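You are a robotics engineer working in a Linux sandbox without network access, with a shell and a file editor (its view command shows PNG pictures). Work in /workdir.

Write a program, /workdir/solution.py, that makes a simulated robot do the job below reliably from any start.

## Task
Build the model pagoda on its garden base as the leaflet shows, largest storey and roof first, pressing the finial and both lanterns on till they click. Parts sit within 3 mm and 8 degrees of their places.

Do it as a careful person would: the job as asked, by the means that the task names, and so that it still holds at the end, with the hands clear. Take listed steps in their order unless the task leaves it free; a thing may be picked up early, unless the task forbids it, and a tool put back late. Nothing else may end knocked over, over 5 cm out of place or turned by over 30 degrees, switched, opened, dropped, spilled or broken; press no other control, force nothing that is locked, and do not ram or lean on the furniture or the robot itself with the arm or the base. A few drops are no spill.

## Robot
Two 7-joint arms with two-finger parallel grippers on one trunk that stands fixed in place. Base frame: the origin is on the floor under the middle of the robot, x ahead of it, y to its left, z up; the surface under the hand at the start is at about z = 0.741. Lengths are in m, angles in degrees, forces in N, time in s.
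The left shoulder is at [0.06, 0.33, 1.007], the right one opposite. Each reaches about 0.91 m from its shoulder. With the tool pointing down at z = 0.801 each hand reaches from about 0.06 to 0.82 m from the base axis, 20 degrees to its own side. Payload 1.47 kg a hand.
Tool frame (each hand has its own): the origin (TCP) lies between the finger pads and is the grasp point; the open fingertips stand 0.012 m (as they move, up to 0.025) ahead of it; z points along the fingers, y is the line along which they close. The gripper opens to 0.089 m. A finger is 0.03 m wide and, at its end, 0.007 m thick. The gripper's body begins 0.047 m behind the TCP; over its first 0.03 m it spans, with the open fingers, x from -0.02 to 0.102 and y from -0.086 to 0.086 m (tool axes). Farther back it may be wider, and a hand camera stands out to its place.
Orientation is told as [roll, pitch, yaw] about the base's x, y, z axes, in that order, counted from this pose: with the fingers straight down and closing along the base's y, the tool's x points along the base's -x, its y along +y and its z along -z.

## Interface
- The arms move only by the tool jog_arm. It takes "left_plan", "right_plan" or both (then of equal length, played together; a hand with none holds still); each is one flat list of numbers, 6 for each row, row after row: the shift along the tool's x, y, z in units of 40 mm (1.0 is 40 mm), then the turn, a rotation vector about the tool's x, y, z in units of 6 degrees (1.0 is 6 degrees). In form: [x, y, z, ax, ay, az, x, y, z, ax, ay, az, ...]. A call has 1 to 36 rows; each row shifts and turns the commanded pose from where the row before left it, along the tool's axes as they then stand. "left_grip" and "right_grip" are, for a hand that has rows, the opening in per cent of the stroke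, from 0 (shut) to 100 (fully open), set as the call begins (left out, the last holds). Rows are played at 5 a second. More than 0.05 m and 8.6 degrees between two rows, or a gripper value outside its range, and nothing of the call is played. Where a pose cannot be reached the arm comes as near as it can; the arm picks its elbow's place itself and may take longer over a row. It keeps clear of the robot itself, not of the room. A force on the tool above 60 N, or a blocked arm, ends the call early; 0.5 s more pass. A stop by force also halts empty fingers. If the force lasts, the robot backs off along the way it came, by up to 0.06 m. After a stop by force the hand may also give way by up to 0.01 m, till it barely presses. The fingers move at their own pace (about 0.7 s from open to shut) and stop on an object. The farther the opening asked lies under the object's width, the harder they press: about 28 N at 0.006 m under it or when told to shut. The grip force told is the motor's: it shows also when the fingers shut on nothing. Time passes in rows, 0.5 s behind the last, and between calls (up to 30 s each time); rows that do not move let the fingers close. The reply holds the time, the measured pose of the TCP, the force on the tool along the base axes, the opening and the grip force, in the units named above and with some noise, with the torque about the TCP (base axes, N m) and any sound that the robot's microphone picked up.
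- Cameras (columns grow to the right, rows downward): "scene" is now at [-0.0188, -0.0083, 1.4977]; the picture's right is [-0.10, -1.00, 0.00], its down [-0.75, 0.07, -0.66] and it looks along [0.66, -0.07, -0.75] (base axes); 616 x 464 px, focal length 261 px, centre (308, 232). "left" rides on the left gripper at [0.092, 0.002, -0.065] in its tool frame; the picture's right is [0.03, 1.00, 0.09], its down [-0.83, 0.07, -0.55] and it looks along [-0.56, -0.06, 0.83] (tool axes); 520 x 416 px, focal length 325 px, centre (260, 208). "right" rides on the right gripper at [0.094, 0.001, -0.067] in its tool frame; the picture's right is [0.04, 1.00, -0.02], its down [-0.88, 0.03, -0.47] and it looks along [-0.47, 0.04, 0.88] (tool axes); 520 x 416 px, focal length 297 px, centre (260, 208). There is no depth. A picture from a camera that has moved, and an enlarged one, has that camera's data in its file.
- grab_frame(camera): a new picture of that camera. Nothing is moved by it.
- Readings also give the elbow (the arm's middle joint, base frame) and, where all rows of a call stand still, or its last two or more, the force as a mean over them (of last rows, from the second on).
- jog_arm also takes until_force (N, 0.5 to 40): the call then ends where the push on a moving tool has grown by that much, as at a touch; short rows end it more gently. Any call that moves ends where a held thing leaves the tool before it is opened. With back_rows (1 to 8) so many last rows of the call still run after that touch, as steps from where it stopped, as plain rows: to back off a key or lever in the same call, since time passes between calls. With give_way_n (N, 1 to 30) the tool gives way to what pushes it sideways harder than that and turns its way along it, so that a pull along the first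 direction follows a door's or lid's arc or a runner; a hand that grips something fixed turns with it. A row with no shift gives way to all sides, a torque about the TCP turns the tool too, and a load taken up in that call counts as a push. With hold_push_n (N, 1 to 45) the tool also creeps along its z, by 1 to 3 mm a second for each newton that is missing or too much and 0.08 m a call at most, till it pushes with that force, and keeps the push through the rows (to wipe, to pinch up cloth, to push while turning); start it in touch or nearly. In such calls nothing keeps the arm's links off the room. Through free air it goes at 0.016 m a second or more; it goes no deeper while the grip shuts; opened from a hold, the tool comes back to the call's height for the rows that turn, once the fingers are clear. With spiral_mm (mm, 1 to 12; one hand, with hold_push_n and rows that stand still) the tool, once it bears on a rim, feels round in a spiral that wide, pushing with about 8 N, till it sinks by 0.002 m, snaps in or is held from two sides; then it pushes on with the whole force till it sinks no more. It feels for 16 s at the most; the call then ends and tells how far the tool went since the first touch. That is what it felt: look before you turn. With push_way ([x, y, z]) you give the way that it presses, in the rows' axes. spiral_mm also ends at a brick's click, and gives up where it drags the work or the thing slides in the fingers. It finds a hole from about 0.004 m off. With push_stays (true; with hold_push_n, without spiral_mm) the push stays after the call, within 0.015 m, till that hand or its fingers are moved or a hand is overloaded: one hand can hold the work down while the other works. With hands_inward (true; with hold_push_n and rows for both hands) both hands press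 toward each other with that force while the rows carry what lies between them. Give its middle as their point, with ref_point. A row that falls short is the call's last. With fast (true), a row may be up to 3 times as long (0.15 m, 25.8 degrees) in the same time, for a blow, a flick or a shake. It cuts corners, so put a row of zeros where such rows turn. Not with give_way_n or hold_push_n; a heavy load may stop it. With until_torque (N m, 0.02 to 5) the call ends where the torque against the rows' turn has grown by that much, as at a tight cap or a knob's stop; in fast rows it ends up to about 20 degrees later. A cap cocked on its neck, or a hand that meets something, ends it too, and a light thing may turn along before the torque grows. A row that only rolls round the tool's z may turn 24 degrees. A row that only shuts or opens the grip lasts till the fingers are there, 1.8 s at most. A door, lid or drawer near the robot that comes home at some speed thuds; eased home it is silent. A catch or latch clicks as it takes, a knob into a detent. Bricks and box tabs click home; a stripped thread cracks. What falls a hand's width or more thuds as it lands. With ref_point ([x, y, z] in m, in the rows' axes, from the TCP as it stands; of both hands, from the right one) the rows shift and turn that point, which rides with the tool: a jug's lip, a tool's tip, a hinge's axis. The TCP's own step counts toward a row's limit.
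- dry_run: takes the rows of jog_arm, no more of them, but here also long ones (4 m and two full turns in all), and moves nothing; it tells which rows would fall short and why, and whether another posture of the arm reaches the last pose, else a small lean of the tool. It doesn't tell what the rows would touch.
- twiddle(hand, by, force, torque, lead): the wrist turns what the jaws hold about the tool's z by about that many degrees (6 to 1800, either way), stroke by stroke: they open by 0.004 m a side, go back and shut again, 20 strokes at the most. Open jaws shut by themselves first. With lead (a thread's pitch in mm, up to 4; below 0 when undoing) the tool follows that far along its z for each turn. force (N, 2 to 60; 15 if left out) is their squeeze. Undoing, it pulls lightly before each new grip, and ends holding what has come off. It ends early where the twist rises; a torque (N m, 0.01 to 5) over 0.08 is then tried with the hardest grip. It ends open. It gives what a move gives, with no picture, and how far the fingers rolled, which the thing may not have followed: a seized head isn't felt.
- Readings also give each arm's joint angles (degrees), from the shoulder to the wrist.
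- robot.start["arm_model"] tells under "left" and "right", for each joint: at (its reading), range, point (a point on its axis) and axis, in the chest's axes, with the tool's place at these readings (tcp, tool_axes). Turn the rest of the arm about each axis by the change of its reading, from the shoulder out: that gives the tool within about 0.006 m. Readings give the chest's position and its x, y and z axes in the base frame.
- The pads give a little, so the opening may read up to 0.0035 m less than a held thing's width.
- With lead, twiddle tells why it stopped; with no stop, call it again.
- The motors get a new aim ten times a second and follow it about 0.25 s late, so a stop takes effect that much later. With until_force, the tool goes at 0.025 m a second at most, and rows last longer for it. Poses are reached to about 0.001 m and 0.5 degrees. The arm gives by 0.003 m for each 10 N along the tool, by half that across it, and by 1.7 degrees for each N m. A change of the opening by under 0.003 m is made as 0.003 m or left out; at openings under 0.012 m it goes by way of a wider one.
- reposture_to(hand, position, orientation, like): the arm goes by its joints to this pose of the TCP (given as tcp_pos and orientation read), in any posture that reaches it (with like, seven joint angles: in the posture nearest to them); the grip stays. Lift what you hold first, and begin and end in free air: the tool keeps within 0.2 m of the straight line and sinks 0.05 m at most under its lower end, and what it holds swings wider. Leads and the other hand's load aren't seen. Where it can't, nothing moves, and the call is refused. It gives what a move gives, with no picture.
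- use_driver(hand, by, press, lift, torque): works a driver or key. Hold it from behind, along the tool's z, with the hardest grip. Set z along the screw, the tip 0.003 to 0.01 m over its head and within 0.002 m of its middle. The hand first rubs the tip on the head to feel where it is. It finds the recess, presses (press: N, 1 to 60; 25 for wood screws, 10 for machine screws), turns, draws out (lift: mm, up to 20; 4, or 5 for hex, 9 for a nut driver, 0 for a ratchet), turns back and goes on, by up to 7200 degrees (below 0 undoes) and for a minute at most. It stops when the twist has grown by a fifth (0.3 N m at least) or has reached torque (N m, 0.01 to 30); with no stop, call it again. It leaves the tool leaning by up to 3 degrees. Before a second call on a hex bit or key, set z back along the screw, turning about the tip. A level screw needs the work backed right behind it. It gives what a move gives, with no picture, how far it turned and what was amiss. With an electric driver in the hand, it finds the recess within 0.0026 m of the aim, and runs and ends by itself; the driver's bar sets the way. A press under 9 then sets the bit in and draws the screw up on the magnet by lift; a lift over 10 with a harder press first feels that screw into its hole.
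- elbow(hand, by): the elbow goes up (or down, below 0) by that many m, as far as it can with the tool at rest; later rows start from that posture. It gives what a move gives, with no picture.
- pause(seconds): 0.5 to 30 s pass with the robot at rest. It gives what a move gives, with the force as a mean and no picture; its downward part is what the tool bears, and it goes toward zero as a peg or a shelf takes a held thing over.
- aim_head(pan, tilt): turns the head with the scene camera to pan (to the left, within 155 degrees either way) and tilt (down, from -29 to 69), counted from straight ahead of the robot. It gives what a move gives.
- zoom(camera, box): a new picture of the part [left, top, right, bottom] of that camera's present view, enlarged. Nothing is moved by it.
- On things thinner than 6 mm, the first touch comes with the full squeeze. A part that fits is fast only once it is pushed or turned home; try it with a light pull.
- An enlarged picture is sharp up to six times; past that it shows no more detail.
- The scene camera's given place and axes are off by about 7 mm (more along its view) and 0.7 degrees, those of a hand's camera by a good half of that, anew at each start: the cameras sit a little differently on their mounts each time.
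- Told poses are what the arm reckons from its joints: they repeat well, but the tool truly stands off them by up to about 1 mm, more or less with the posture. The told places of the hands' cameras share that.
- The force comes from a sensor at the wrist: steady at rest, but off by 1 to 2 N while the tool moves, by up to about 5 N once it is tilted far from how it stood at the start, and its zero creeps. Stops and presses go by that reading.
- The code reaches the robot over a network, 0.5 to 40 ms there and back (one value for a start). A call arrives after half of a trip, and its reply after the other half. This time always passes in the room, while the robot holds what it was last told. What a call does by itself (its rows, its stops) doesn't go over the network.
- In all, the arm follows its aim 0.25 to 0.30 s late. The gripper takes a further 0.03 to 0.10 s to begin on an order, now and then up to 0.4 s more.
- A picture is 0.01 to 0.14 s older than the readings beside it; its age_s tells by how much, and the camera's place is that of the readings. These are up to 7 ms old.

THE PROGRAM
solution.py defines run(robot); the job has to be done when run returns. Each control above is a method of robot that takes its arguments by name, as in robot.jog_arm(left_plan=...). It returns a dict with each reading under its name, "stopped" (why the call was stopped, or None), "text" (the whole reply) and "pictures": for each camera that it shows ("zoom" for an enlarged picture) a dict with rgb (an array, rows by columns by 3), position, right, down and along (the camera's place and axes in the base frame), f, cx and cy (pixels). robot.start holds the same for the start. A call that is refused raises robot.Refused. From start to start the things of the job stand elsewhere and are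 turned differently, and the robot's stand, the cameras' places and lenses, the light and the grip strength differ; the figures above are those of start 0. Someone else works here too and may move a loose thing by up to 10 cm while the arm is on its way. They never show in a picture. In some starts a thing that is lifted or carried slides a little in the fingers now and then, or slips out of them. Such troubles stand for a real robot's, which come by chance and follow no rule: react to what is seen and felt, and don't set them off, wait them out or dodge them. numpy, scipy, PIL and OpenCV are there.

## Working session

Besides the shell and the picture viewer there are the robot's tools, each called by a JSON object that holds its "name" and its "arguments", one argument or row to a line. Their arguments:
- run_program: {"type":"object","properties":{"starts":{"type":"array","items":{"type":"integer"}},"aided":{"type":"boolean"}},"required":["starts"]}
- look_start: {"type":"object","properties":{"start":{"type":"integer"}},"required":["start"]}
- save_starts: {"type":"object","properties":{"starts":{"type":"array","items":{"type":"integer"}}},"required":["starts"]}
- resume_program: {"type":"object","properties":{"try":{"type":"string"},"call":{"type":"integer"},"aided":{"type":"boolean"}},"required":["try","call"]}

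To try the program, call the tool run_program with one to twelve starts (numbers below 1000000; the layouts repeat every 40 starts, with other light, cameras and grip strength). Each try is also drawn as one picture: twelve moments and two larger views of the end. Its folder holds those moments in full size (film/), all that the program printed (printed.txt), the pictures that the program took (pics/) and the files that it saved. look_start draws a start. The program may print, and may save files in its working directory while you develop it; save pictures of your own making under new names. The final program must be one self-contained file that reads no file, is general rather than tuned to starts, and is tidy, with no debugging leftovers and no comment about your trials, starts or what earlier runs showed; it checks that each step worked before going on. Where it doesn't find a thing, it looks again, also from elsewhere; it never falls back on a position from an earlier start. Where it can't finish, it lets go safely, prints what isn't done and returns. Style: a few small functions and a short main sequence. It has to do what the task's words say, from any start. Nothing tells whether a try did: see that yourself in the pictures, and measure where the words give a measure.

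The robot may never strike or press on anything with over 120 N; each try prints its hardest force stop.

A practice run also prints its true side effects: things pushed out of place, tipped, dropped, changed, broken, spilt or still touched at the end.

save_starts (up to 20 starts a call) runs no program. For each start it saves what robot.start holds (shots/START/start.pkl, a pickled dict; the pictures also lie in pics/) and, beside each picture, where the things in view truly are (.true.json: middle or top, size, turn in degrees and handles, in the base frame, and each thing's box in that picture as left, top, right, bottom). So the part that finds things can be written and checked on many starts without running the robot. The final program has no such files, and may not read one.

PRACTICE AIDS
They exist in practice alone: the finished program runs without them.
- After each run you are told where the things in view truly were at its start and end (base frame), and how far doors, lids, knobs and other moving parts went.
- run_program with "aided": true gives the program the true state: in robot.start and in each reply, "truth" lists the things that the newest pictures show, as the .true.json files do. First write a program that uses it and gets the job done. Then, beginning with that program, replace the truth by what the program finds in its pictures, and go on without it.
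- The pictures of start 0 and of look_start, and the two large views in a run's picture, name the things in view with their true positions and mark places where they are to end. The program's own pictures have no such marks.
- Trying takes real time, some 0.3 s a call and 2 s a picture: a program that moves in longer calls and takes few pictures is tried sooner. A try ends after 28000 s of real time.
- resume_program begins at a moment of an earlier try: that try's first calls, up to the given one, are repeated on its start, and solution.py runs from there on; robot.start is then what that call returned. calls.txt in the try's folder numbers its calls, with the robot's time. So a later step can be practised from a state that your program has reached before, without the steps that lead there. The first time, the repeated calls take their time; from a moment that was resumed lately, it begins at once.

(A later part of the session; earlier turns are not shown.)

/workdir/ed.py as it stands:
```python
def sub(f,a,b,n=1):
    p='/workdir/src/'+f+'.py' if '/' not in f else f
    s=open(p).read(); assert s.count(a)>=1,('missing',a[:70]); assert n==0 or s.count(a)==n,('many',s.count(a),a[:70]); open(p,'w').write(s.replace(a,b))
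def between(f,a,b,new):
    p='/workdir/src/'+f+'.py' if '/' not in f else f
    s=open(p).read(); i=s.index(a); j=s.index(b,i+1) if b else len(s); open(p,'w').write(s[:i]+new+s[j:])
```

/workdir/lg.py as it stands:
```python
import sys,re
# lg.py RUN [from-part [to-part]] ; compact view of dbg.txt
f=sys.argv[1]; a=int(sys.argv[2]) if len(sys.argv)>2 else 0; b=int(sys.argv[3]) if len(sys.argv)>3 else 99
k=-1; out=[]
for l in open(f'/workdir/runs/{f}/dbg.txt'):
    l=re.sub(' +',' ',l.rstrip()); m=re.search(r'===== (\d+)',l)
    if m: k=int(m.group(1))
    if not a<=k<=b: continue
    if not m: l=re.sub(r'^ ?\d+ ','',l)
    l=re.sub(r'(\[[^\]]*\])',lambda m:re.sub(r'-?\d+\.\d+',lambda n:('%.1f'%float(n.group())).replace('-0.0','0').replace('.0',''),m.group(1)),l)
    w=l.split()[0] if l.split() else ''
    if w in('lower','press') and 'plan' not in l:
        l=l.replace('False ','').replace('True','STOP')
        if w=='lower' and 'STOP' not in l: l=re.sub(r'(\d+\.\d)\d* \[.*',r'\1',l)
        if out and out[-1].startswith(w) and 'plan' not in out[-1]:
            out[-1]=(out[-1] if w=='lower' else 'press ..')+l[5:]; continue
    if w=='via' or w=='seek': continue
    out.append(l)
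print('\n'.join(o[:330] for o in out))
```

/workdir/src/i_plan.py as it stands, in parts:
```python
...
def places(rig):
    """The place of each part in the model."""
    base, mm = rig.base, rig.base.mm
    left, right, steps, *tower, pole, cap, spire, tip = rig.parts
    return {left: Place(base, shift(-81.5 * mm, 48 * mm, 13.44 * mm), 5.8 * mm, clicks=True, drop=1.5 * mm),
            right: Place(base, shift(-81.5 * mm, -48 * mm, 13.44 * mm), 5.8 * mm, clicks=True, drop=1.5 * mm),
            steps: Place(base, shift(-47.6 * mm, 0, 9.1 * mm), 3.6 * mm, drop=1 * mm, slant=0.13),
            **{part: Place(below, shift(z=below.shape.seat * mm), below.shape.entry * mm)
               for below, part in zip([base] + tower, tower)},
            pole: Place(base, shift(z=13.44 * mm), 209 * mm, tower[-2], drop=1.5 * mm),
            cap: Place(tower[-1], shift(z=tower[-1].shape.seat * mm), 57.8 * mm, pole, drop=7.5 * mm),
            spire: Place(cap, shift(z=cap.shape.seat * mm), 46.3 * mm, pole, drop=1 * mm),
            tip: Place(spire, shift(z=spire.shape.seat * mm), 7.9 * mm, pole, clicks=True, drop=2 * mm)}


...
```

```bash
cd /workdir && cat src/c_vision.py src/c_vmatch.py; cat dev/m_main.py; cat mk.py
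```

```text
# ---------------------------------------------------------------- pictures and edge fitting

class View:
    """A picture with its camera's pose, and the faces of whatever may hide things in it."""

    def __init__(self, rgb, pose, f, centre, white, covers):
        self.rgb, self.pose, self.f, self.centre, self.white, self.covers = rgb, pose, f, centre, white, covers
        self.size = np.array(rgb.shape[1::-1])

    def tones(self):
        return cv2.GaussianBlur(np.sqrt(self.rgb.astype(np.float32) + 12) * 20, (0, 0), 0.8)

    def project(self, points):
        p = apply(inverse(self.pose), points)
        return self.centre + self.f * p[..., :2] / np.maximum(p[..., 2:], 1e-3)

    def rays(self, pixels):
        d = (np.asarray(pixels, float) - self.centre) / self.f
        return np.concatenate([d, np.ones_like(d[..., :1])], -1) @ self.pose[:3, :3].T

    def on_level(self, pixels, height):
        d = self.rays(pixels)
        return self.pose[:3, 3] + d * (height - self.pose[2, 3]) / np.minimum(d[..., 2:], -1e-3)

    def inside(self, pixels, margin=3):
        return ((pixels >= margin) & (pixels <= self.size - 1 - margin)).all(-1)

    def pixel_size(self, point):
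        return np.maximum(apply(inverse(self.pose), point)[..., 2], 0.02) / self.f

    def crop(self, point, pixel_size, half):
        """The part of the view round a point, with pixels of the given size there."""
        factor, middle = self.pixel_size(point) / pixel_size, self.project(point)
        side = int(round((2 * half + 1) / factor))
        factor = (2 * half + 1) / side
        rgb = cv2.resize(cv2.getRectSubPix(self.rgb, (side, side), tuple(middle)), (2 * half + 1,) * 2,
                         interpolation=cv2.INTER_AREA if factor < 1 else cv2.INTER_CUBIC)
        return View(rgb, self.pose, self.f * factor, half + (self.centre - middle) * factor, self.white, self.covers)


def sample(image, pixels):
    flat = np.asarray(pixels, np.float32).reshape(len(pixels), -1, 2)
    values = cv2.remap(image, flat, None, cv2.INTER_LINEAR, borderMode=cv2.BORDER_REPLICATE)
    return values.reshape(np.shape(pixels)[:-1] + image.shape[2:])


def first_hit(quads, rays):
    """Depth and index of the nearest quadrilateral that each ray meets from its front (camera frame, z = 1)."""
    depth, index = np.full(len(rays), np.inf), np.full(len(rays), -1)
    normals = np.cross(quads[:, 2] - quads[:, 0], quads[:, 3] - quads[:, 1])
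    offsets = (normals * quads.mean(1)).sum(1)
    flat = quads[..., :2] / np.maximum(quads[..., 2:], 1e-3)
    near = np.flatnonzero((offsets < 0) & (quads[..., 2].max(1) > 0.01)
                          & (flat.max(1) >= rays[:, :2].min(0, initial=9)).all(1)
                          & (flat.min(1) <= rays[:, :2].max(0, initial=-9)).all(1))
    if len(near):
        walls = np.cross(quads[near], np.roll(quads[near], -1, 1))
        within = np.logical_and.reduce([rays @ walls[:, k].T <= 1e-15 for k in range(4)])
        ray, face = np.nonzero(within)
        face = near[face]
        hits = offsets[face] / np.minimum((normals[face] * rays[ray]).sum(1), -1e-15)
        order = np.argsort(-hits)
        depth[ray[order]], index[ray[order]] = hits[order], face[order]
    return depth, index


def seen_from(view, points, quads, slack):
    """Which of the points (base frame) no quadrilateral hides."""
    to_camera = inverse(view.pose)
    p = apply(to_camera, points)
    return first_hit(apply(to_camera, quads), p / np.maximum(p[:, 2:], 1e-3))[0] > p[:, 2] - slack


def outline(view, thing, covers=(), count=400):
    """Points on the edges that the view shows of a thing, and the edges' directions, in the thing's frame."""
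    mesh, points = thing.mesh, thing.points()
    eye = apply(inverse(thing.pose), view.pose[:3, 3])
    a, b = ((mesh.normals * (eye - mesh.points[mesh.faces[:, 0]])).sum(1) > 0)[mesh.sides.T]
    edges = mesh.edges[(a != b) | ((mesh.sharp | mesh.border) & a)]
    ends = view.project(points)[edges]
    run = np.r_[0, np.cumsum(np.minimum(np.linalg.norm(ends[:, 1] - ends[:, 0], axis=1), 2000) + 1e-9)]
    spacing = max(2.0, run[-1] / count / 10)
    stops = np.arange(0.7, run[-1], spacing)
    k = np.searchsorted(run, stops) - 1
    begin, end = mesh.points[edges[k].T]
    spots = begin + (end - begin) * ((stops - run[k]) / (run[k + 1] - run[k]))[:, None]
    placed = apply(thing.pose, spots)
    pixels = view.project(placed)
    keep = view.inside(pixels)
    strides = np.linalg.norm(pixels - np.roll(pixels, 1, 0), axis=1).clip(0, spacing) * keep
    keep &= np.diff(np.cumsum(strides) // max(1.9, strides.sum() / count), prepend=0) > 0
    for quads, slack in ((points[mesh.faces], 0.4 * MM), (covers, 1.0 * MM)):
        if len(quads):
            keep[keep] = seen_from(view, placed[keep], quads, slack)
    return spots[keep], unit(end - begin)[keep]


def across(view, pose, points, tangents):
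    """Pixels of edge points, and the directions across the edges in the picture."""
    pixels = view.project(apply(pose, points))
    along = unit(view.project(apply(pose, points + tangents * 1e-4)) - pixels)
    return pixels, along[:, ::-1] * (1, -1)


def edge_offsets(view, pixels, normals, reach):
    """How far along each normal an edge lies that agrees with the others (pixels), and how clear it is (0 to 1)."""
    steps = np.arange(-int(reach) - 3, int(reach) + 4)
    sideways = normals[:, ::-1] * (1, -1)
    grid = (pixels[:, None, None] + steps[:, None, None] * normals[:, None, None]
            + np.array([-3, -1.5, 0, 1.5, 3])[:, None] * sideways[:, None, None])
    tones = sample(view.tones, grid)
    slope = np.linalg.norm((tones[:, 2:] - tones[:, :-2]).mean(2), axis=2) / 2
    skew = np.linalg.norm(tones[:, 1:-1, 3] - tones[:, 1:-1, 1], axis=2) / 3
    before, here, after = slope[:, :-2], slope[:, 1:-1], slope[:, 2:]
    clear = here ** 2 / (here ** 2 + 9 + 6 * skew[:, 1:-1] ** 2) * ((here >= before) & (here > after))
    places = steps[2:-2] + np.clip(0.5 * (after - before) / np.maximum(2 * here - before - after, 1e-6), -1, 1)
    rows, shifts = np.arange(len(pixels)), ball(reach, max(1, reach / 10))[:, :2]
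    votes = cv2.GaussianBlur(clear, (5, 1), 1)[rows, np.round(shifts @ normals.T).astype(int) - steps[2]].sum(1)
    common = normals @ shifts[(votes * np.exp(-0.15 * (shifts ** 2).sum(1) / reach ** 2)).argmax()]
    best = (clear * here ** 0.4 / (1 + ((places - common[:, None]) / (1 + 0.3 * reach)) ** 2) ** 2).argmax(1)
    return places[rows, best], clear[rows, best]


class Sighting:
    """The picture's edges that lie nearest to a thing's outline."""

    def __init__(self, view, thing, others, reach):
        self.view, self.thing = view, thing
        self.points, tangents = outline(view, thing, covers_of(view, thing, others))
        pixels, self.normals = across(view, thing.pose, self.points, tangents)
        self.sizes = view.pixel_size(apply(thing.pose, self.points))
        self.reach, offsets, self.clear = 2.0, np.zeros(0), np.zeros(0)
        if len(pixels):
            self.reach = max(2.0, reach / np.median(self.sizes))
            offsets, self.clear = edge_offsets(view, pixels, self.normals, self.reach)
        self.found = pixels + self.normals * offsets[:, None]
        self.weights = self.clear / (0.16 + (0.1 * MM / self.sizes) ** 2) * 30 / (30 + len(pixels))

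    def misses(self):
        return ((self.view.project(apply(self.thing.pose, self.points)) - self.found) * self.normals).sum(1)


def covers_of(view, thing, others):
    """The faces, of the robot and of other things, that lie near the line of sight to a thing."""
    eye, centre = view.pose[:3, 3], thing.centre()
    near = [other.faces() for other in others if other.mesh is not thing.mesh and other.pose is not None
            and np.linalg.norm(np.cross(other.centre() - eye, unit(centre - eye))) < other.radius + thing.radius]
    return np.concatenate([view.covers] + near)


def adjust(arrange, x, spreads, sightings, tolerance=0.3):
    """One robust least-squares step; arrange(x) puts things and cameras in place, x is 0 within its spreads."""
    def misses(values):
        arrange(values)
        return np.concatenate([sighting.misses() for sighting in sightings])

    now, step, eye = misses(x), np.zeros(len(x)), np.eye(len(x))
    slopes = np.array([(misses(x + row * spreads * 1e-3) - now) * 1e3 for row in eye])
    weights = np.concatenate([sighting.weights for sighting in sightings])
    widths = np.concatenate([np.full(len(s.points), s.reach * tolerance) for s in sightings])
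    for k in range(6):
        trusted = slopes * weights / (1 + ((now + step @ slopes) / widths / (2 if k < 2 else 1)) ** 2) ** 2
        step = -np.linalg.solve(trusted @ slopes.T + eye, trusted @ now + x / spreads)
    arrange(x + step * spreads)
    return x + step * spreads


def fit(freedoms, views, others=()):
    """Moves things onto their edges in the views; each has a pivot and six spreads (mm, degrees) about it.
    The views may shift a little too, and are returned so."""
    things, views = [thing for thing, _, _ in freedoms], [copy.copy(view) for view in views if view.tones.size]
    poses, eyes = [thing.pose for thing in things], [view.pose for view in views]
    spreads = np.concatenate([np.r_[np.multiply(s[:3], MM), np.radians(s[3:])] for _, _, s in freedoms]
                             + [np.full(3 * len(views), 0.5 * MM)])

    def arrange(x):
        for (thing, pivot, _), pose, motion in zip(freedoms, poses, x[:6 * len(things)].reshape(-1, 6)):
            thing.pose = pivot @ twist(motion) @ np.linalg.solve(pivot, pose)
        for view, eye, offset in zip(views, eyes, x[6 * len(things):].reshape(-1, 3)):
            view.pose = frame(offset) @ eye

    x = np.zeros(len(spreads))
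    for reach in (3, 3, 2, 1.5, 1, 0.7, 0.5):
        x = adjust(arrange, x, spreads, [Sighting(view, thing, [*things, *others], reach * MM)
                                         for view in views for thing in things])
    return views
# ---------------------------------------------------------------- recognising things

# Colours against the plinth's grey: log red/green, log blue/green, log brightness, then the spread of each.
PALETTE = {
    "orange": (0.7, -0.25, -0.38, 0.15, 0.36, 0.5), "red": (0.7, -0.1, -0.55, 0.17, 0.25, 0.5),
    "gold": (0.26, -1.0, -0.5, 0.17, 0.36, 0.65), "wood": (0.26, -0.4, -0.15, 0.1, 0.16, 0.45),
    "stone": (0, -0.01, -0.2, 0.08, 0.08, 0.55), "slate": (-0.03, 0.05, -0.75, 0.07, 0.07, 0.3),
    "gravel": (0.03, -0.07, 0.12, 0.1, 0.1, 0.4), "white": (0.07, -0.1, -0.45, 0.14, 0.1, 0.5)}
WAYS = 8


def greenish(rgb):
    return (rgb[..., 1] > 1.15 * rgb[..., 0] + 5) & (rgb[..., 1] > 0.9 * rgb[..., 2])


def hues(view, rgb):
    red, green, blue = np.moveaxis(np.log(rgb / view.white + 0.05).astype(np.float32), -1, 0)
    return np.stack([red - green, np.maximum(blue - green, -1.1), (red + green) / 2], -1)


def likeness(view, rgb, colours):
    """How well each pixel suits each of the colours (0 to 1)."""
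    palette = np.float32([PALETTE[colour] for colour in colours])
    return 1 / (1 + ((((hues(view, rgb)[..., None, :] - palette[:, :3]) / palette[:, 3:]) ** 2).sum(-1) / 5) ** 2)


def edge_strengths(image):
    """Per pixel: how clear an edge runs there in each direction (0 to 1)."""
    dx, dy = (np.atleast_3d(cv2.Sobel(image, -1, k, 1 - k, scale=1 / 8)) for k in (1, 0))
    xx, xy, yy = ((a * b).sum(2, keepdims=True) for a, b in ((dx, dx), (dx, dy), (dy, dy)))
    cos, sin = (f(np.arange(WAYS, dtype=np.float32) * np.pi / WAYS) for f in (np.cos, np.sin))
    slope = xx * cos ** 2 + 2 * xy * cos * sin + yy * sin ** 2
    return slope / (slope + 14 + 10 * (xx + yy - slope))


def evidence(view, colours, main):
    """Per pixel: edges, of the picture or of its patches of the main colour; then the likeness to each colour."""
    tints = likeness(view, view.rgb, colours)
    patches = cv2.morphologyEx(tints[..., colours.index(main)], cv2.MORPH_CLOSE, np.ones((5, 5)))
    edges = np.maximum(edge_strengths(view.tones), edge_strengths(cv2.GaussianBlur(patches ** 2 * 45, (0, 0), 1.0)))
    return np.concatenate([edges, tints], 2)


def template(view, thing, covers, colours):
    """Where in the view's evidence to look up the thing: its edges (kinds 0 to 3, by direction), its colours (4),
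    and its main colour round about it (5)."""
    pixels, normals = across(view, thing.pose, *outline(view, thing, covers, 150))
    ways = np.round(np.arctan2(normals[:, 1], normals[:, 0]) / np.pi * WAYS) % WAYS
    corners = view.project(thing.points())
    grid = np.stack(np.meshgrid(*np.linspace(corners.min(0) - 4, corners.max(0) + 4, 12).T), -1).reshape(-1, 2)
    grid = grid[view.inside(grid)]
    faces = first_hit(apply(inverse(view.pose), np.concatenate([thing.faces(), covers])),
                      np.c_[(grid - view.centre) / view.f, np.ones(len(grid))])[1]
    names = np.r_[thing.mesh.colours, ["any"] * len(covers) + [thing.shape.colour]][faces]
    spots = np.c_[grid, WAYS + np.searchsorted(colours, names), 4 + (faces < 0)]
    return np.r_[np.c_[pixels, ways, ways // 2], spots[names != "any"]]


def match(thing, views, poses, offsets, pixel_size, others=()):
    """Of these poses, each shifted by any of the offsets, the one that the views bear out best, with its score."""
    centre, colours = apply(poses[0], thing.middle), sorted(set(thing.mesh.colours) - {"any"})
    half = int(1.5 * (thing.radius + np.linalg.norm(offsets, axis=1).max()) / pixel_size) + 8
    strides = np.array([1, 2 * half + 1]) * (WAYS + len(colours))
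    sums, counts = np.zeros((len(poses), 6, len(offsets))), np.zeros((len(poses), 6, 1))
    for view in views:
        if view.inside(view.project(apply(poses[0], thing.mesh.points))).mean() > 0.15:
            crop = view.crop(centre, pixel_size, half)
            table = evidence(crop, colours, thing.shape.colour).ravel()
            covers = covers_of(crop, thing.at(poses[0]), others)
            moves, back = np.unique(np.round(crop.project(centre + offsets) - half) @ strides, return_inverse=True)
            for k, pose in enumerate(poses):
                spots = template(crop, thing.at(pose), covers, colours)
                spots = spots[view.inside((spots[:, :2] - crop.centre) * view.f / crop.f + view.centre)]
                places = (np.round(spots[:, :2]) @ strides + spots[:, 2])[:, None] + moves
                kinds = np.float32(spots[:, 3] == np.arange(6)[:, None])
                sums[k] += (kinds @ table.take(places.astype(int), mode="clip"))[:, back]
                counts[k] += kinds.sum(1, keepdims=True)
    shares, weights = (sums + 0.6) / (counts + 4), np.sqrt(counts[:, :4] + 4)
    edges = np.exp((np.log(shares[:, :4]) * weights).sum(1) / weights.sum(1))
    scores = edges * np.sqrt(shares[:, 4] * (1 - 0.95 * shares[:, 5] ** 2))
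    k, j = np.unravel_index(scores.argmax(), scores.shape)
    MARK(edges[k, j], shares[k, 4, j], shares[k, 5, j])
    return scores[k, j], frame(offsets[j]) @ poses[k]


def certainty(thing, views, others=()):
    return match(thing, views, [thing.pose], np.zeros((1, 3)), min(0.65 * MM, thing.radius / 30), others)[0]


def ball(radius, step, rise=0.0):
    """Offsets on a grid, out to the radius sideways and to the rise up and down."""
    flat, tall = (np.arange(-int(r / step), int(r / step) + 1) * step for r in (radius, rise))
    grid = np.stack(np.meshgrid(flat, flat, tall), -1).reshape(-1, 3)
    return grid[np.hypot(*grid.T[:2]) <= radius * 1.01]


def about(thing, motion):
    """The thing's pose after a turn about its centre, in the base frame's axes."""
    return frame(thing.centre()) @ motion @ frame(-thing.centre()) @ thing.pose
_call=Rig.call
def _counted(self,control,**a):
    _N[1]+=1
    q0=self.readings.get(a.get('hand','')+'_joint angles')
    r=_call(self,control,**a)
    if control=='reposture_to':
        if not _MOVES: _MOVES.append(open('moves.txt','w'))
        print(_N[1],a['hand'],repr([q0,np.round(a['like'],1).tolist(),r[a['hand']+'_joint angles'],r[a['hand']+'_contact_force']]),r['text'][:0],file=_MOVES[0],flush=True)
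    s=[(k,r[k]) for k in r if 'sound' in k or 'heard' in k]
    if s or (r.get('stopped') and 'as much as' not in r['stopped']): DBG('   !!',_N[1],control,s,r.get('stopped'))
    moved=[]; T=r.get('truth') or []
    for t in (T['things'] if isinstance(T,dict) and 'things' in T else T):
        p=np.array(t['centre'],float)*1000; L=_TRUE.setdefault(t['name'],[])
        if any(a.load is not None and np.linalg.norm(a.load.centre()*1000-p)<25 for a in self.arms):
            L[:]=[q for q in L if np.linalg.norm(q-p)>20]; continue
        k=min(range(len(L)),key=lambda k:np.linalg.norm(L[k]-p),default=None)
        if k is None or np.linalg.norm(L[k]-p)>20: L.append(p)
        elif np.abs(L[k]-p).max()>1.5: moved.append('%s %s'%(t['name'],np.round(p-L[k]))); L[k]=p
    if moved: DBG('   ~~',_N[1],control,*moved[:4],len(moved))
    return r
_TRUE={}; _MOVES=[]
Rig.call=_counted
def run(robot):
    import traceback
    _OUT[0]=open('dbg.txt','w'); SNAPPING[0]=True; rig=None
    try:
        if RESUME: rig=RESTORE(robot,min(map(_pickle.loads,RESUME),key=lambda S:sum(np.abs(np.subtract(S['readings'][k],robot.start[k])).sum() for k in ('left_joint angles','right_joint angles','t') if k in robot.start)))
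        else: rig=Rig(robot); get_ready(rig); survey(rig)
        for k,(part,place) in enumerate(places(rig).items()):
            if part in rig.built: continue
            SAVE('state%02d'%k,STATE(rig)); DBG('=====',k,part.name,'call',_N[1],'t',rig.readings['t'])
            if k>=UPTO: break
            mount(rig,part,place)
    except Exception: DBG(traceback.format_exc()[-900:] if not isinstance(__import__('sys').exc_info()[1],Trouble) else 'ENDED')
    rig.call('aim_head',pan=150,tilt=0); DBG('done',rig.readings['t'])
import sys,pickle
from build import source
upto=int(sys.argv[1]) if len(sys.argv)>1 else 99
res=[pickle.dumps(d.get('state',d)) for f in sys.argv[2:] for d in [pickle.load(open(f,'rb'))]]
import os
s=source(False,['m_main']+os.environ.get('X','').split())+'\nUPTO=%d\nRESUME=%r\n'%(upto,res); compile(s,'s','exec'); open('/workdir/solution.py','w').write(s)
for f,r in zip(sys.argv[2:],res): print(f,'call',pickle.loads(r)['calls'])
```

```bash
cd /workdir && python3 lg.py 029_start1 16 | cut -c1-260 | head -70; echo ......; python3 lg.py 029_start1 16 | cut -c1-260 | tail -40
```

```text
2254 ===== 16 finial call 992 t 1143.900
inspect finial 0.594 <697.7 -415.6 741.1 y-10.2 t91.8>
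plan finial 6.138 [inf 2.2] [1.5 1.6]
move finial right 6.138 tool <-22.1 -0.0 18.1 y180.0 t140.0> to <619.1 23.4 1003.0 y94.8 t0.0>
hover 0.543 <698.5 -415.9 740.8 y-10.2 t91.8> <679.1 -412.0 797.7 y-10.1 t128.1>
down [-0.3 -0.3 -0.6 1 1.6 -0.8]
gripped 13.048 12.800 23.8000 [-2.6 0.7 -0.4]
watch 0.520 off [-0.8 -2 24.9 -0.8 0.7 -3] moved [0.2 -0.9 0 2.5 0.7 1.8] support [0.5 0.2 0.4] tip [619 23.4 1012.9]
watch 0.509 off [-0.4 0.2 5 0.1 -0.7 -0.2] moved [0.2 -0.1 -0.2 0 -0.7 0.3] support [0.5 0.1 0.3] tip [619 23.4 1012.9]
lower [0.2 0.2] 4.0 [0.6 -0.1] 3.9 [1.5 0.7] 3.8 [-0.1 0.3] 4.0
watch 0.508 off [-0.2 -0.2 6.5 0.1 0.3 -0.3] moved [0.2 -0.2 0.1 0.4 0.1 0.4] support [0.4 0.1 0.3] tip [619 23.4 1012.9]
watch 0.506 off [0 0.7 4.3 0 -0.3 -0.2] moved [0.1 -0.1 0 0.3 -0.1 0.2] support [0.4 0.1 0.3] tip [619 23.4 1012.9]
lower STOP [-0.1 -0.6] 3.686 [-1.2 -0.7 1.7] [0.8 0.7] 3.6 [0.8 0.2] 3.4 [-0.5 0.3] 3.7
watch 0.490 off [-0.7 0 8.9 0 0.4 -0.3] moved [0 -0.1 0.1 0.1 0.4 0] support [0.3 0.2 0.3] tip [619 23.4 1012.9]
watch 0.379 off [0.6 -0.2 5.6 0.2 -0.5 -0.4] moved [-0.1 -0.1 -0.2 0 -0.4 0.2] support [0.3 0.1 0.3] tip [619 23.4 1012.9]
lower [0.6 -0.4] 3.9 [1.6 -0.4] 4.0 [0 -0.2] 3.7 [-0.3 -0.3] 3.8
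mishap the finial does not go in 12.800 <618.8 22.7 1019.1 y94.7 t0.4>
TROUBLE the finial does not go in
inspect finial 0.585 <696.5 -414.7 741.0 y-10.4 t91.8>
plan finial 6.140 [inf 2.2] [1.5 1.6]
move finial right 6.140 tool <-23.3 0.0 13.3 y180.0 t140.0> to <619.1 23.4 1003.0 y94.8 t0.0>
hover 0.535 <697.0 -414.7 740.7 y-10.3 t91.8> <682.6 -412.3 797.3 y-10.1 t128.4>
down [0 0.1 -0.5 0.3 -2.9 -3]
gripped 13.048 12.800 14.6000 [-2.7 0.7 -0.2]
watch 0.475 off [-0.5 -2.9 24.4 -0.6 0.9 -4.6] moved [0.3 -1.2 0.3 3.3 0.8 3] support [0.4 0.3 0.3] tip [619 23.4 1012.9]
watch 0.453 off [-0.5 0.2 5 0.7 -0.9 0.3] moved [0.5 0.2 -0.1 -0.8 -0.9 0.1] support [0.4 0.2 0.3] tip [619 23.4 1012.9]
lower [0 -0.1] 4.0 [1.1 -0.3] 3.7 [-0.2 -0.2] 4.0 STOP [0.3 0.1] 3.907 [-1.2 -0.7 1.5]
watch 0.454 off [1.3 2.2 6.9 0.5 0.5 0.7] moved [-0.8 0.2 1.1 -0.9 -0.1 -0.1] support [0.4 0.1 0.2] tip [619 23.4 1012.9]
jumped [0.3 0.5]
watch 0.492 off [-1.2 -0.5 4.6 -1.1 -0.1 -0.6] moved [1 -0.2 -0.8 1.2 -0.4 -0.3] support [0.4 0.2 0.3] tip [619 23.4 1012.9]
lower [0.2 0.4] 3.7 [0.4 -0.1] 3.9 [0.8 -0.1] 4.0 STOP [-0.2 0.5] 3.870 [-1.1 -0.6 1.6]
watch 0.452 off [1.2 1.5 8 1.3 1.1 0.6] moved [-1.4 0.2 0.7 -1.3 0.8 0.2] support [0.3 0.2 0.2] tip [619 23.4 1012.9]
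watch 0.471 off [-1.6 -1 4.8 -0.9 -0.9 -1] moved [1.5 -0.2 -0.6 1.6 -1 -0.1] support [0.4 0.2 0.3] tip [619 23.4 1012.9]
watch 0.464 off [-0.5 0.2 4.5 1.2 0.4 -0.2] moved [-0.2 0 -0.2 -1 0.2 0.9] support [0.4 0.1 0.3] tip [619 23.4 1012.9]
lower [0.4 -0.5] 3.9 [0.3 -0.8] 4.0 [0 0.1] 4.0 STOP [0.6 -0.1] 4.195 [-1.1 -0.5 1.4]
mishap the finial does not go in 12.800 <618.8 23.8 1018.1 y94.7 t0.4>
TROUBLE the finial does not go in
inspect finial 0.599 <697.1 -414.2 741.1 y-10.9 t91.9>
plan finial 6.408 [inf 2.2] [1.5 1.6]
move finial right 6.195 tool <-21.9 0.0 12.0 y-90.0 t90.0> to <580.0 -140.7 748.6 y-174.9 t92.0>
hover 0.570 <697.4 -414.8 740.9 y-10.8 t91.9> <683.8 -411.3 797.9 y79.1 t178.2>
down [-0.1 -0.2 -0.5 2.1 -3.6 2.7]
gripped 23.370 23.200 23.3000 [0 0.4 0.5]
watch 0.434 off [-24.4 2.1 -0.8 -0.1 -0.5 2] moved [-1.1 -0.1 0.7 0.4 -1.9 -0.1] support []
watch 0.422 off [-4.4 0.9 0.4 1 -0.8 1.4] moved [0.2 0.1 0.3 0.5 -1.3 1] support []
watch 0.418 off [-5.3 -0.6 0.1 0.1 -0.1 1.3] moved [0.7 0 0.1 0.1 -1.3 0.1] support []
lower [0 -0.1] -0.3
watch 0.496 off [0.3 4.3 0.3 0.7 -0.1 -0.6] moved [0.1 4.3 -0.3 -0.6 -0.1 -0.6] support []
inspect finial 0.494 <580.3 -136.4 748.5 y-175.7 t91.7>
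plan finial 3.322 [1.7 1.5] [1.5 1.6]
move finial right 3.322 tool <-21.9 0.0 16.2 y0.0 t90.0> to <619.1 23.4 1003.0 y4.8 t0.0>
hover 0.458 <580.2 -137.1 748.9 y-175.8 t91.7> <596.9 -135.0 805.4 y4.4 t178.2>
down [0.3 0.2 -0.2 1.6 -1.4 -4.4]
gripped 13.048 12.800 18.8000 [0.3 0.5 0.7]
watch 0.489 off [1.6 -0.4 24.3 -0.2 0.2 -0.3] moved [-0.3 0.1 1.6 -0.4 -0.1 -0.2] support [0.4 0.3 0.4] tip [619 23.4 1012.9]
watch 0.454 off [-0.2 0.1 5.3 -0.3 0.1 0.9] moved [0.6 -0.1 0 0.8 -0.2 -0.1] support [0.3 0.1 0.4] tip [619 23.4 1012.9]
lower STOP [-0.1 0.1] 4.380 [-4.7 0.5 0.2] STOP [0.9 -1] 4.579 [-4.3 0.6 0.2]
~~ 1265 jog_arm ringed spire [ 0. -2. 0.] 1
~~ 1266 jog_arm ringed spire [-1. 2. 0.] 1
lower STOP [-0.3 0.7] 4.522 [-4.5 0.4 0] STOP [-0.5 -0.1] 4.380 [-4.9 0.5 0.3]
watch 0.451 off [-0.2 0.1 7.3 0.1 0.1 -0.1] moved [-0.5 -0.1 0.3 0 0.2 0.1] support [0.3 0.2 0.4] tip [619 23.4 1012.9]
watch 0.452 off [0.9 0 4.5 0 0.2 -0.4] moved [-0.1 0 0.5 -0.3 -0.1 -0.1] support [0.3 0.1 0.4] tip [619 23.4 1012.9]
lower [0.5 -0.1] 3.9 [1.1 0.1] 3.5 [-0.1 0.5] 3.8 [-0.1 0] 3.7
watch 0.448 off [-0.2 -0.2 7.5 0.5 -0.1 0.1] moved [-0.3 -0.1 -0.4 0.4 0 0.2] support [0.3 0.2 0.4] tip [619 23.4 1012.9]
watch 0.454 off [0.5 -0.1 5.3 0 0 -0.5] moved [0.3 0.1 0.2 -0.6 -0.1 0] support [0.3 0.2 0.4] tip [619 23.4 1012.9]
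lower [0.5 0] 3.8 [0.9 -0.1] 3.8 [-0.1 1] 3.7
~~ 1306 jog_arm ringed spire [ 0. -2. 0.] 1
lower [-0.1 0.1] 3.8
mishap the finial does not go in 12.800 <619.1 24.4 1018.5 y4.8 t0.6>
TROUBLE the finial does not go in
......
plan finial 1.900 [1.2 1.1] [1.5 1.6]
move finial right 1.900 tool <-0.0 -4.0 26.8 y90.0 t170.0> to <619.1 23.4 1003.0 y-85.2 t0.0>
hover 0.544 <616.7 22.1 1007.0 y-55.9 t0.6> <614.0 18.5 1080.5 y33.9 t170.1>
down [0.5 -0.3 0.2 2.9 -1.9 2]
gripped 13.048 13.300 15.3000 [-0.2 0.1 0.6]
watch 0.424 off [-1.5 2.3 24.9 -0.3 0.4 0.7] moved [2.5 -1.2 0.3 0.6 -0.5 -0.5] support [0.4 0.3 0.4] tip [619 23.4 1012.9]
watch 0.414 off [0.3 -0.8 5.3 0.1 -0.5 0.1] moved [-0.8 -0.2 -0.2 -0.3 0.1 -0.3] support [0.4 0.1 0.3] tip [619 23.4 1012.9]
lower [0 0.5] 3.8 [-0.1 0.5] 4.0 [-0.1 0.5] 4.0 [0.5 -0.4] 4.2
watch 0.406 off [0.6 -0.6 6.4 -0.3 0 0.1] moved [-0.1 0 0.1 0 0 -0.1] support [0.4 0.2 0.4] tip [619 23.4 1012.9]
watch 0.389 off [-0.1 0.2 3.2 0.3 -0.1 0.2] moved [0.5 0 0.3 -0.1 0.1 -0.1] support [0.3 0.1 0.3] tip [619 23.4 1012.9]
lower [-0.5 -0.4] 3.5 [-0.2 0.6] 3.6
~~ 1542 jog_arm ringed spire [0. 2. 0.] 1
lower [-0.5 -0.6] 3.9 STOP [-0.2 0] 3.730 [-0.1 0.3 1]
watch 0.409 off [0.1 0.1 7.8 -0.3 0.1 0.1] moved [0.5 0.3 -0.3 0 -0.2 0.1] support [0.3 0.3 0.3] tip [619 23.4 1012.9]
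watch 0.418 off [0.1 0 4.3 -0.4 0.1 0.1] moved [0 0.1 0.4 0 0 0] support [0.3 0.1 0.4] tip [619 23.4 1012.9]
lower [-0.4 0.1] 3.5 [0.3 0.9] 3.4 [-0.8 -0.2] 3.6 [0.3 -0.4] 3.6
mishap the finial does not go in 13.300 <618.5 22.8 1018.1 y-85.1 t0.4>
TROUBLE the finial does not go in
inspect finial 0.536 <617.3 23.0 1006.5 y-70.7 t0.5>
plan finial 1.977 [1.2 1.1] [1.5 1.6]
move finial right 1.977 tool <-0.0 -4.0 26.8 y90.0 t170.0> to <619.1 23.4 1003.0 y-85.2 t0.0>
hover 0.579 <616.9 22.5 1007.0 y-70.7 t0.4> <613.5 21.3 1079.9 y19.4 t169.9>
down [0.3 0.1 0.7 1.5 1.6 -2.7]
gripped 13.048 12.800 23.5000 [0 -0.1 0.3]
watch 0.430 off [-0.8 2.8 24.6 -0.4 0.3 0.4] moved [2.6 -0.8 0.7 0.4 -0.6 -0.3] support [0.4 0.3 0.3] tip [619 23.4 1012.9]
watch 0.415 off [0.2 0.5 5.6 0.3 0.3 -0.5] moved [-0.1 0.2 0.3 -0.1 0.2 0.4] support [0.3 0.1 0.3] tip [619 23.4 1012.9]
lower [0 -0.3] 3.5 [-0.1 0.6] 3.7 [-0.6 -0.6] 3.7 [0.1 -0.4] 3.6
watch 0.417 off [0.2 -1.6 7.4 0 -0.2 -0.1] moved [-0.4 0 -0.7 -0.2 0.1 0.1] support [0.4 0.2 0.3] tip [619 23.4 1012.9]
watch 0.413 off [0 -1.6 5 0.2 -0.2 0.1] moved [-1.1 -0.2 -0.5 0 0.1 -0.1] support [0.3 0.2 0.3] tip [619 23.4 1012.9]
lower STOP [0 0.1] 10.343 [0 0.1 1.3] STOP [-0.4 -0.2] 10.407 [0.1 0.4 1.1] [-0.6 -0.2] 4.4
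~~ 1630 jog_arm ringed spire [ 2. -1. 0.] 1
lower [0.6 0.4] 4.5
watch 0.406 off [0.7 0.8 7.9 0 0 0.1] moved [0.8 -0.1 1.1 0.1 -0.1 0] support [0.4 0.1 0.3] tip [619 23.4 1012.9]
watch 0.393 off [1 0.3 4.8 -0.1 -0.1 -0.1] moved [-0.1 0.1 -0.2 -0.1 -0.1 0.1] support [0.4 0.1 0.3] tip [619 23.4 1012.9]
lower [0.5 0.5] 3.7 [0.4 0.6] 4.0 [-0.8 -0.5] 3.9 [1.2 0.1] 3.9
mishap the finial does not go in 12.800 <619.1 23.3 1019.5 y-85.1 t0.1>
~~ 1652 jog_arm ringed spire [-2. 1. 0.] 1
TROUBLE the finial does not go in
ENDED
done 1920.500
```

```bash
cd /workdir && cp -r src bak/src_5 && python3 - <<'E'
from ed import *
sub('src/i_plan.py','pole, clicks=True, drop=2 * mm)}','pole, clicks=True, drop=4 * mm)}',1)
E
python3 mk.py 99 runs/029_start1/state16.pkl; ls runs/029_start1 | head -30; cat dev/lib.py | head -80; ls dev
```

```text
runs/029_start1/state16.pkl call 992
calls.txt
dbg.txt
film
film.png
moves.txt
pics
printed.txt
s001_survey_finial.jpg
s001_survey_finial.pkl
s002_inspect_leftlantern.jpg
s002_inspect_leftlantern.pkl
s003_survey_finial.jpg
s003_survey_finial.pkl
s004_inspect_leftlantern.jpg
s004_inspect_leftlantern.pkl
s005_hover_leftlantern.jpg
s005_hover_leftlantern.pkl
s006_watch_leftlantern.jpg
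s006_watch_leftlantern.pkl
s007_watch_leftlantern.jpg
s007_watch_leftlantern.pkl
s008_watch_leftlantern.jpg
s008_watch_leftlantern.pkl
s009_hover_leftlantern.jpg
s009_hover_leftlantern.pkl
s010_inspect_rightlantern.jpg
s010_inspect_rightlantern.pkl
s011_hover_rightlantern.jpg
s011_hover_rightlantern.pkl
s012_watch_rightlantern.jpg
import sys,json,pickle,glob,time
sys.path.insert(0,'/workdir')
from mont import mont
from build import source
open('/tmp/lib_src.py','w').write(source())
exec(compile(source(),'/tmp/lib_src.py','exec'))
np.set_printoptions(precision=3,suppress=True,linewidth=170)
def picture(f):
    d=json.load(open(f.replace('.png','.json'))); d['rgb']=cv2.imread(f)[...,::-1].copy(); return d
def pview(f,corr=np.eye(4),white=150.):
    p=picture(f); return View(p['rgb'],camera_pose(p)@corr,p['f'],np.array([p['cx'],p['cy']])-.5,np.ones(3)*white,np.zeros((0,4,3)))
def draw(view,things,k=1,others=(),col=(0,255,255),count=1200,img=None):
    img=cv2.resize(view.rgb,None,fx=k,fy=k,interpolation=cv2.INTER_CUBIC if k>=1 else cv2.INTER_AREA) if img is None else img
    for t in things:
        if t.pose is None: continue
        p,_=outline(view,t,covers_of(view,t,others),count)
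        for u,v in (view.project(apply(t.pose,p))+.5)*k-.5: img[int(round(v)),int(round(u))]=col
    return img
class Fake:
    class Refused(Exception): pass
    def __init__(s,n): s.start=pickle.load(open(f'/workdir/shots/{n%40}/start.pkl','rb'))
def set_arm(arm,pose,width=None):
    q,ok=arm.kinematics.solve([pose]); R=arm.rig.readings; h=arm.hand
    R[h+'_tcp_pos']=pose[:3,3]; R[h+'_orientation']=Rotation.from_matrix((pose@turn('y',180))[:3,:3]).as_euler('xyz',degrees=True); R[h+'_joint angles']=q[0]
    if width is not None: R[h+'_width']=width
def snap(f):
    f=glob.glob('/workdir/runs/'+f+'*.pkl')[0]; D=pickle.load(open(f,'rb')); return RESTORE(None,D['state']),[UNPACK(v) for v in D['views']]
def six(T): return untwist(T)*np.repeat([1000,57.3],3)
all7.sh
dbg.py
e1.py
e2.py
e3.py
e4.py
env.py
f1.py
f2.py
f3.py
f4.py
f5.py
k1.py
lib.py
m_exp.py
m_main.py
m_shapes.py
m_survey.py
mv.py
r2.py
refine.py
s2.sh
shape.py
show.py
sim.py
t1.py
t10.py
t11.py
t2.py
t3.py
t4.py
t5.py
t6.py
t7.py
t8.py
t9.py
u1.py
u2.py
u3.py
u4.py
u5.py
w1.py
w2.py
w3.py
w4.py
w5.py
why.py
why2.py
why3.py
x1.py
x2.py
x3.py
x4.py
xlib.py
```

{"name": "resume_program", "arguments": {
  "try": "029_start1",
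  "call": 992,
  "aided": true
}}

```text
start 1: the program ran to its end; ended at 1360 s after 200 calls; force stops 0; side effects: pg pillar on the floor; picture: runs/030_start1/film.png
truly, at the start (base frame, m): pagoda storey middle [0.537, -0.189, 0.76], turned -14.0 degrees; pagoda roof middle [0.605, 0.286, 0.751], turned -174.0 degrees; pagoda storey middle [0.51, -0.099, 0.757], turned 17.0 degrees; pagoda roof middle [0.488, 0.304, 0.751], turned -179.0 degrees; pagoda storey middle [0.534, -0.346, 0.757], turned 62.0 degrees; pagoda roof middle [0.615, 0.159, 0.751], turned 89.0 degrees; pagoda storey middle [0.546, -0.257, 0.757], turned -166.0 degrees; pagoda roof middle [0.463, 0.193, 0.751], turned 41.0 degrees; pagoda storey middle [0.581, -0.087, 0.757], turned 9.0 degrees; pagoda roof middle [0.647, 0.469, 0.748], turned 25.0 degrees; heart pillar middle [0.686, -0.352, 0.87], turned 159.0 degrees; spire block middle [0.612, -0.172, 0.747], turned 149.0 degrees; ringed spire middle [0.659, -0.275, 0.76], turned 29.0 degrees; stone stair middle [0.683, -0.121, 0.748], turned -169.0 degrees; spire finial middle [0.686, -0.415, 0.74], turned -112.0 degrees; stone lantern middle [0.662, -0.21, 0.76], turned -36.0 degrees
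truly, at the end (base frame, m): pagoda storey middle [0.553, -0.185, 0.76], turned 1.0 degrees; folded glasses middle [0.682, -0.534, 0.755], turned 22.0 degrees; tape cassette middle [0.834, -0.561, 0.744], turned -85.0 degrees; wind-up radio crank middle [0.603, 0.611, 0.833], turned to -0.0 degrees (shut 0.0, open 360.0)
truly, parts that move: spares drawer slides from 0 (shut) to 95 (open) mm: 0 at the start, 0 to 0 on the way, 0 at the end; wind-up radio crank turns from 0 (shut) to 360 (open) degrees: -0 at the start, -0 to -0 on the way, -0 at the end
```

```bash
cd /workdir && python3 lg.py 030_start1 | cut -c1-260 | head -60
```

```text
1606 ===== 16 finial call 992 t 1143.900
inspect finial 0.596 <697.9 -415.8 740.7 y-10.3 t91.9>
plan finial 5.946 [inf 2.3] [1.2 1.2]
move finial right 5.878 tool <-21.9 0.0 12.0 y-90.0 t90.0> to <580.0 -140.7 748.6 y-174.9 t92.0>
hover 0.563 <697.6 -416.4 740.7 y-10.2 t91.9> <684.4 -413.0 797.9 y79.7 t177.9>
down [0.1 -0.2 -0.6 -3.5 1.7 1.7]
gripped 23.370 23.200 23.4000 [-0.2 0.5 0.5]
watch 0.454 off [-24.9 0.8 -0.1 -0.3 0.3 1.5] moved [-0.8 -0.4 0.7 -0.2 -1.4 -0.1] support []
watch 0.453 off [-4 0.8 0.4 1.2 -0.6 2.1] moved [0.1 0.1 0.8 0.5 -2.2 1.1] support []
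watch 0.479 off [-5.6 -0.7 0.2 0.1 -0.3 2.5] moved [1.5 -0.1 -0.6 0.3 -2.4 0] support []
watch 0.483 off [-5.1 -0.3 -0.6 -0.6 0.1 2.3] moved [0.8 -0.1 0.2 0 -2.2 -0.4] support []
mishap the finial cannot be lined up with its place 23.200 <579.7 -140.8 753.2 y-175.0 t92.2>
TROUBLE the finial cannot be lined up with its place
inspect finial 0.565 <697.1 -415.3 740.9 y-10.5 t91.4>
plan finial 5.689 [inf 2.2] [1.2 1.2]
move finial right 5.689 tool <-23.9 0.0 14.0 y180.0 t140.0> to <619.1 23.4 1003.0 y94.8 t0.0>
hover 0.532 <697.6 -415.4 740.7 y-10.4 t91.4> <682.7 -412.9 797.1 y-10.6 t128.6>
down [-0.2 0.1 0.4 1.3 -0.5 1.7]
gripped 13.048 12.800 16.9000 [-2.4 0.8 -0.3]
watch 0.499 off [0.4 -1.4 26.1 -0.7 1.9 -1.3] moved [-1.8 -0.4 -0.2 1.4 1.8 0.5] support [0.1 0.1 0.1] tip [619 23.4 1012.9]
watch 0.495 off [0.2 2.3 4.9 0.8 -0.6 2.7] moved [0.4 0.6 1 -2.4 -0.8 -1.4] support [0.1 0.1 0.1] tip [619 23.4 1012.9]
watch 0.508 off [0.1 0.7 6 0.2 0.1 0.6] moved [-0.4 0.2 -0.3 -0.7 0.1 -0.4] support [0.1 0.1 0.1] tip [619 23.4 1012.9]
lower [0.1 0.5] 4.0
!! 1085 jog_arm [[heard thud, thud, thud]] None
jumped [0.1 0.2]
watch 0.156 off [4.6 -0.4 7.5 -15.9 1 -0.2] moved [-2.8 4.5 7.1 0.5 -16.1 -0.4] support [0.1 0.1 0.1] tip [618.8 22.9 1012.3]
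TROUBLE the finial did not stay where it was put
inspect finial 0.127 <618.3 25.0 1010.5 y180.0 t16.3>
survey [finial] missing [finial]
survey [finial] missing [finial]
~~ 1163 reposture_to heart pillar [0. 2. 0.] 1
survey [finial] missing [finial]
TROUBLE the finial is not to be found
ENDED
done 1359.800
```

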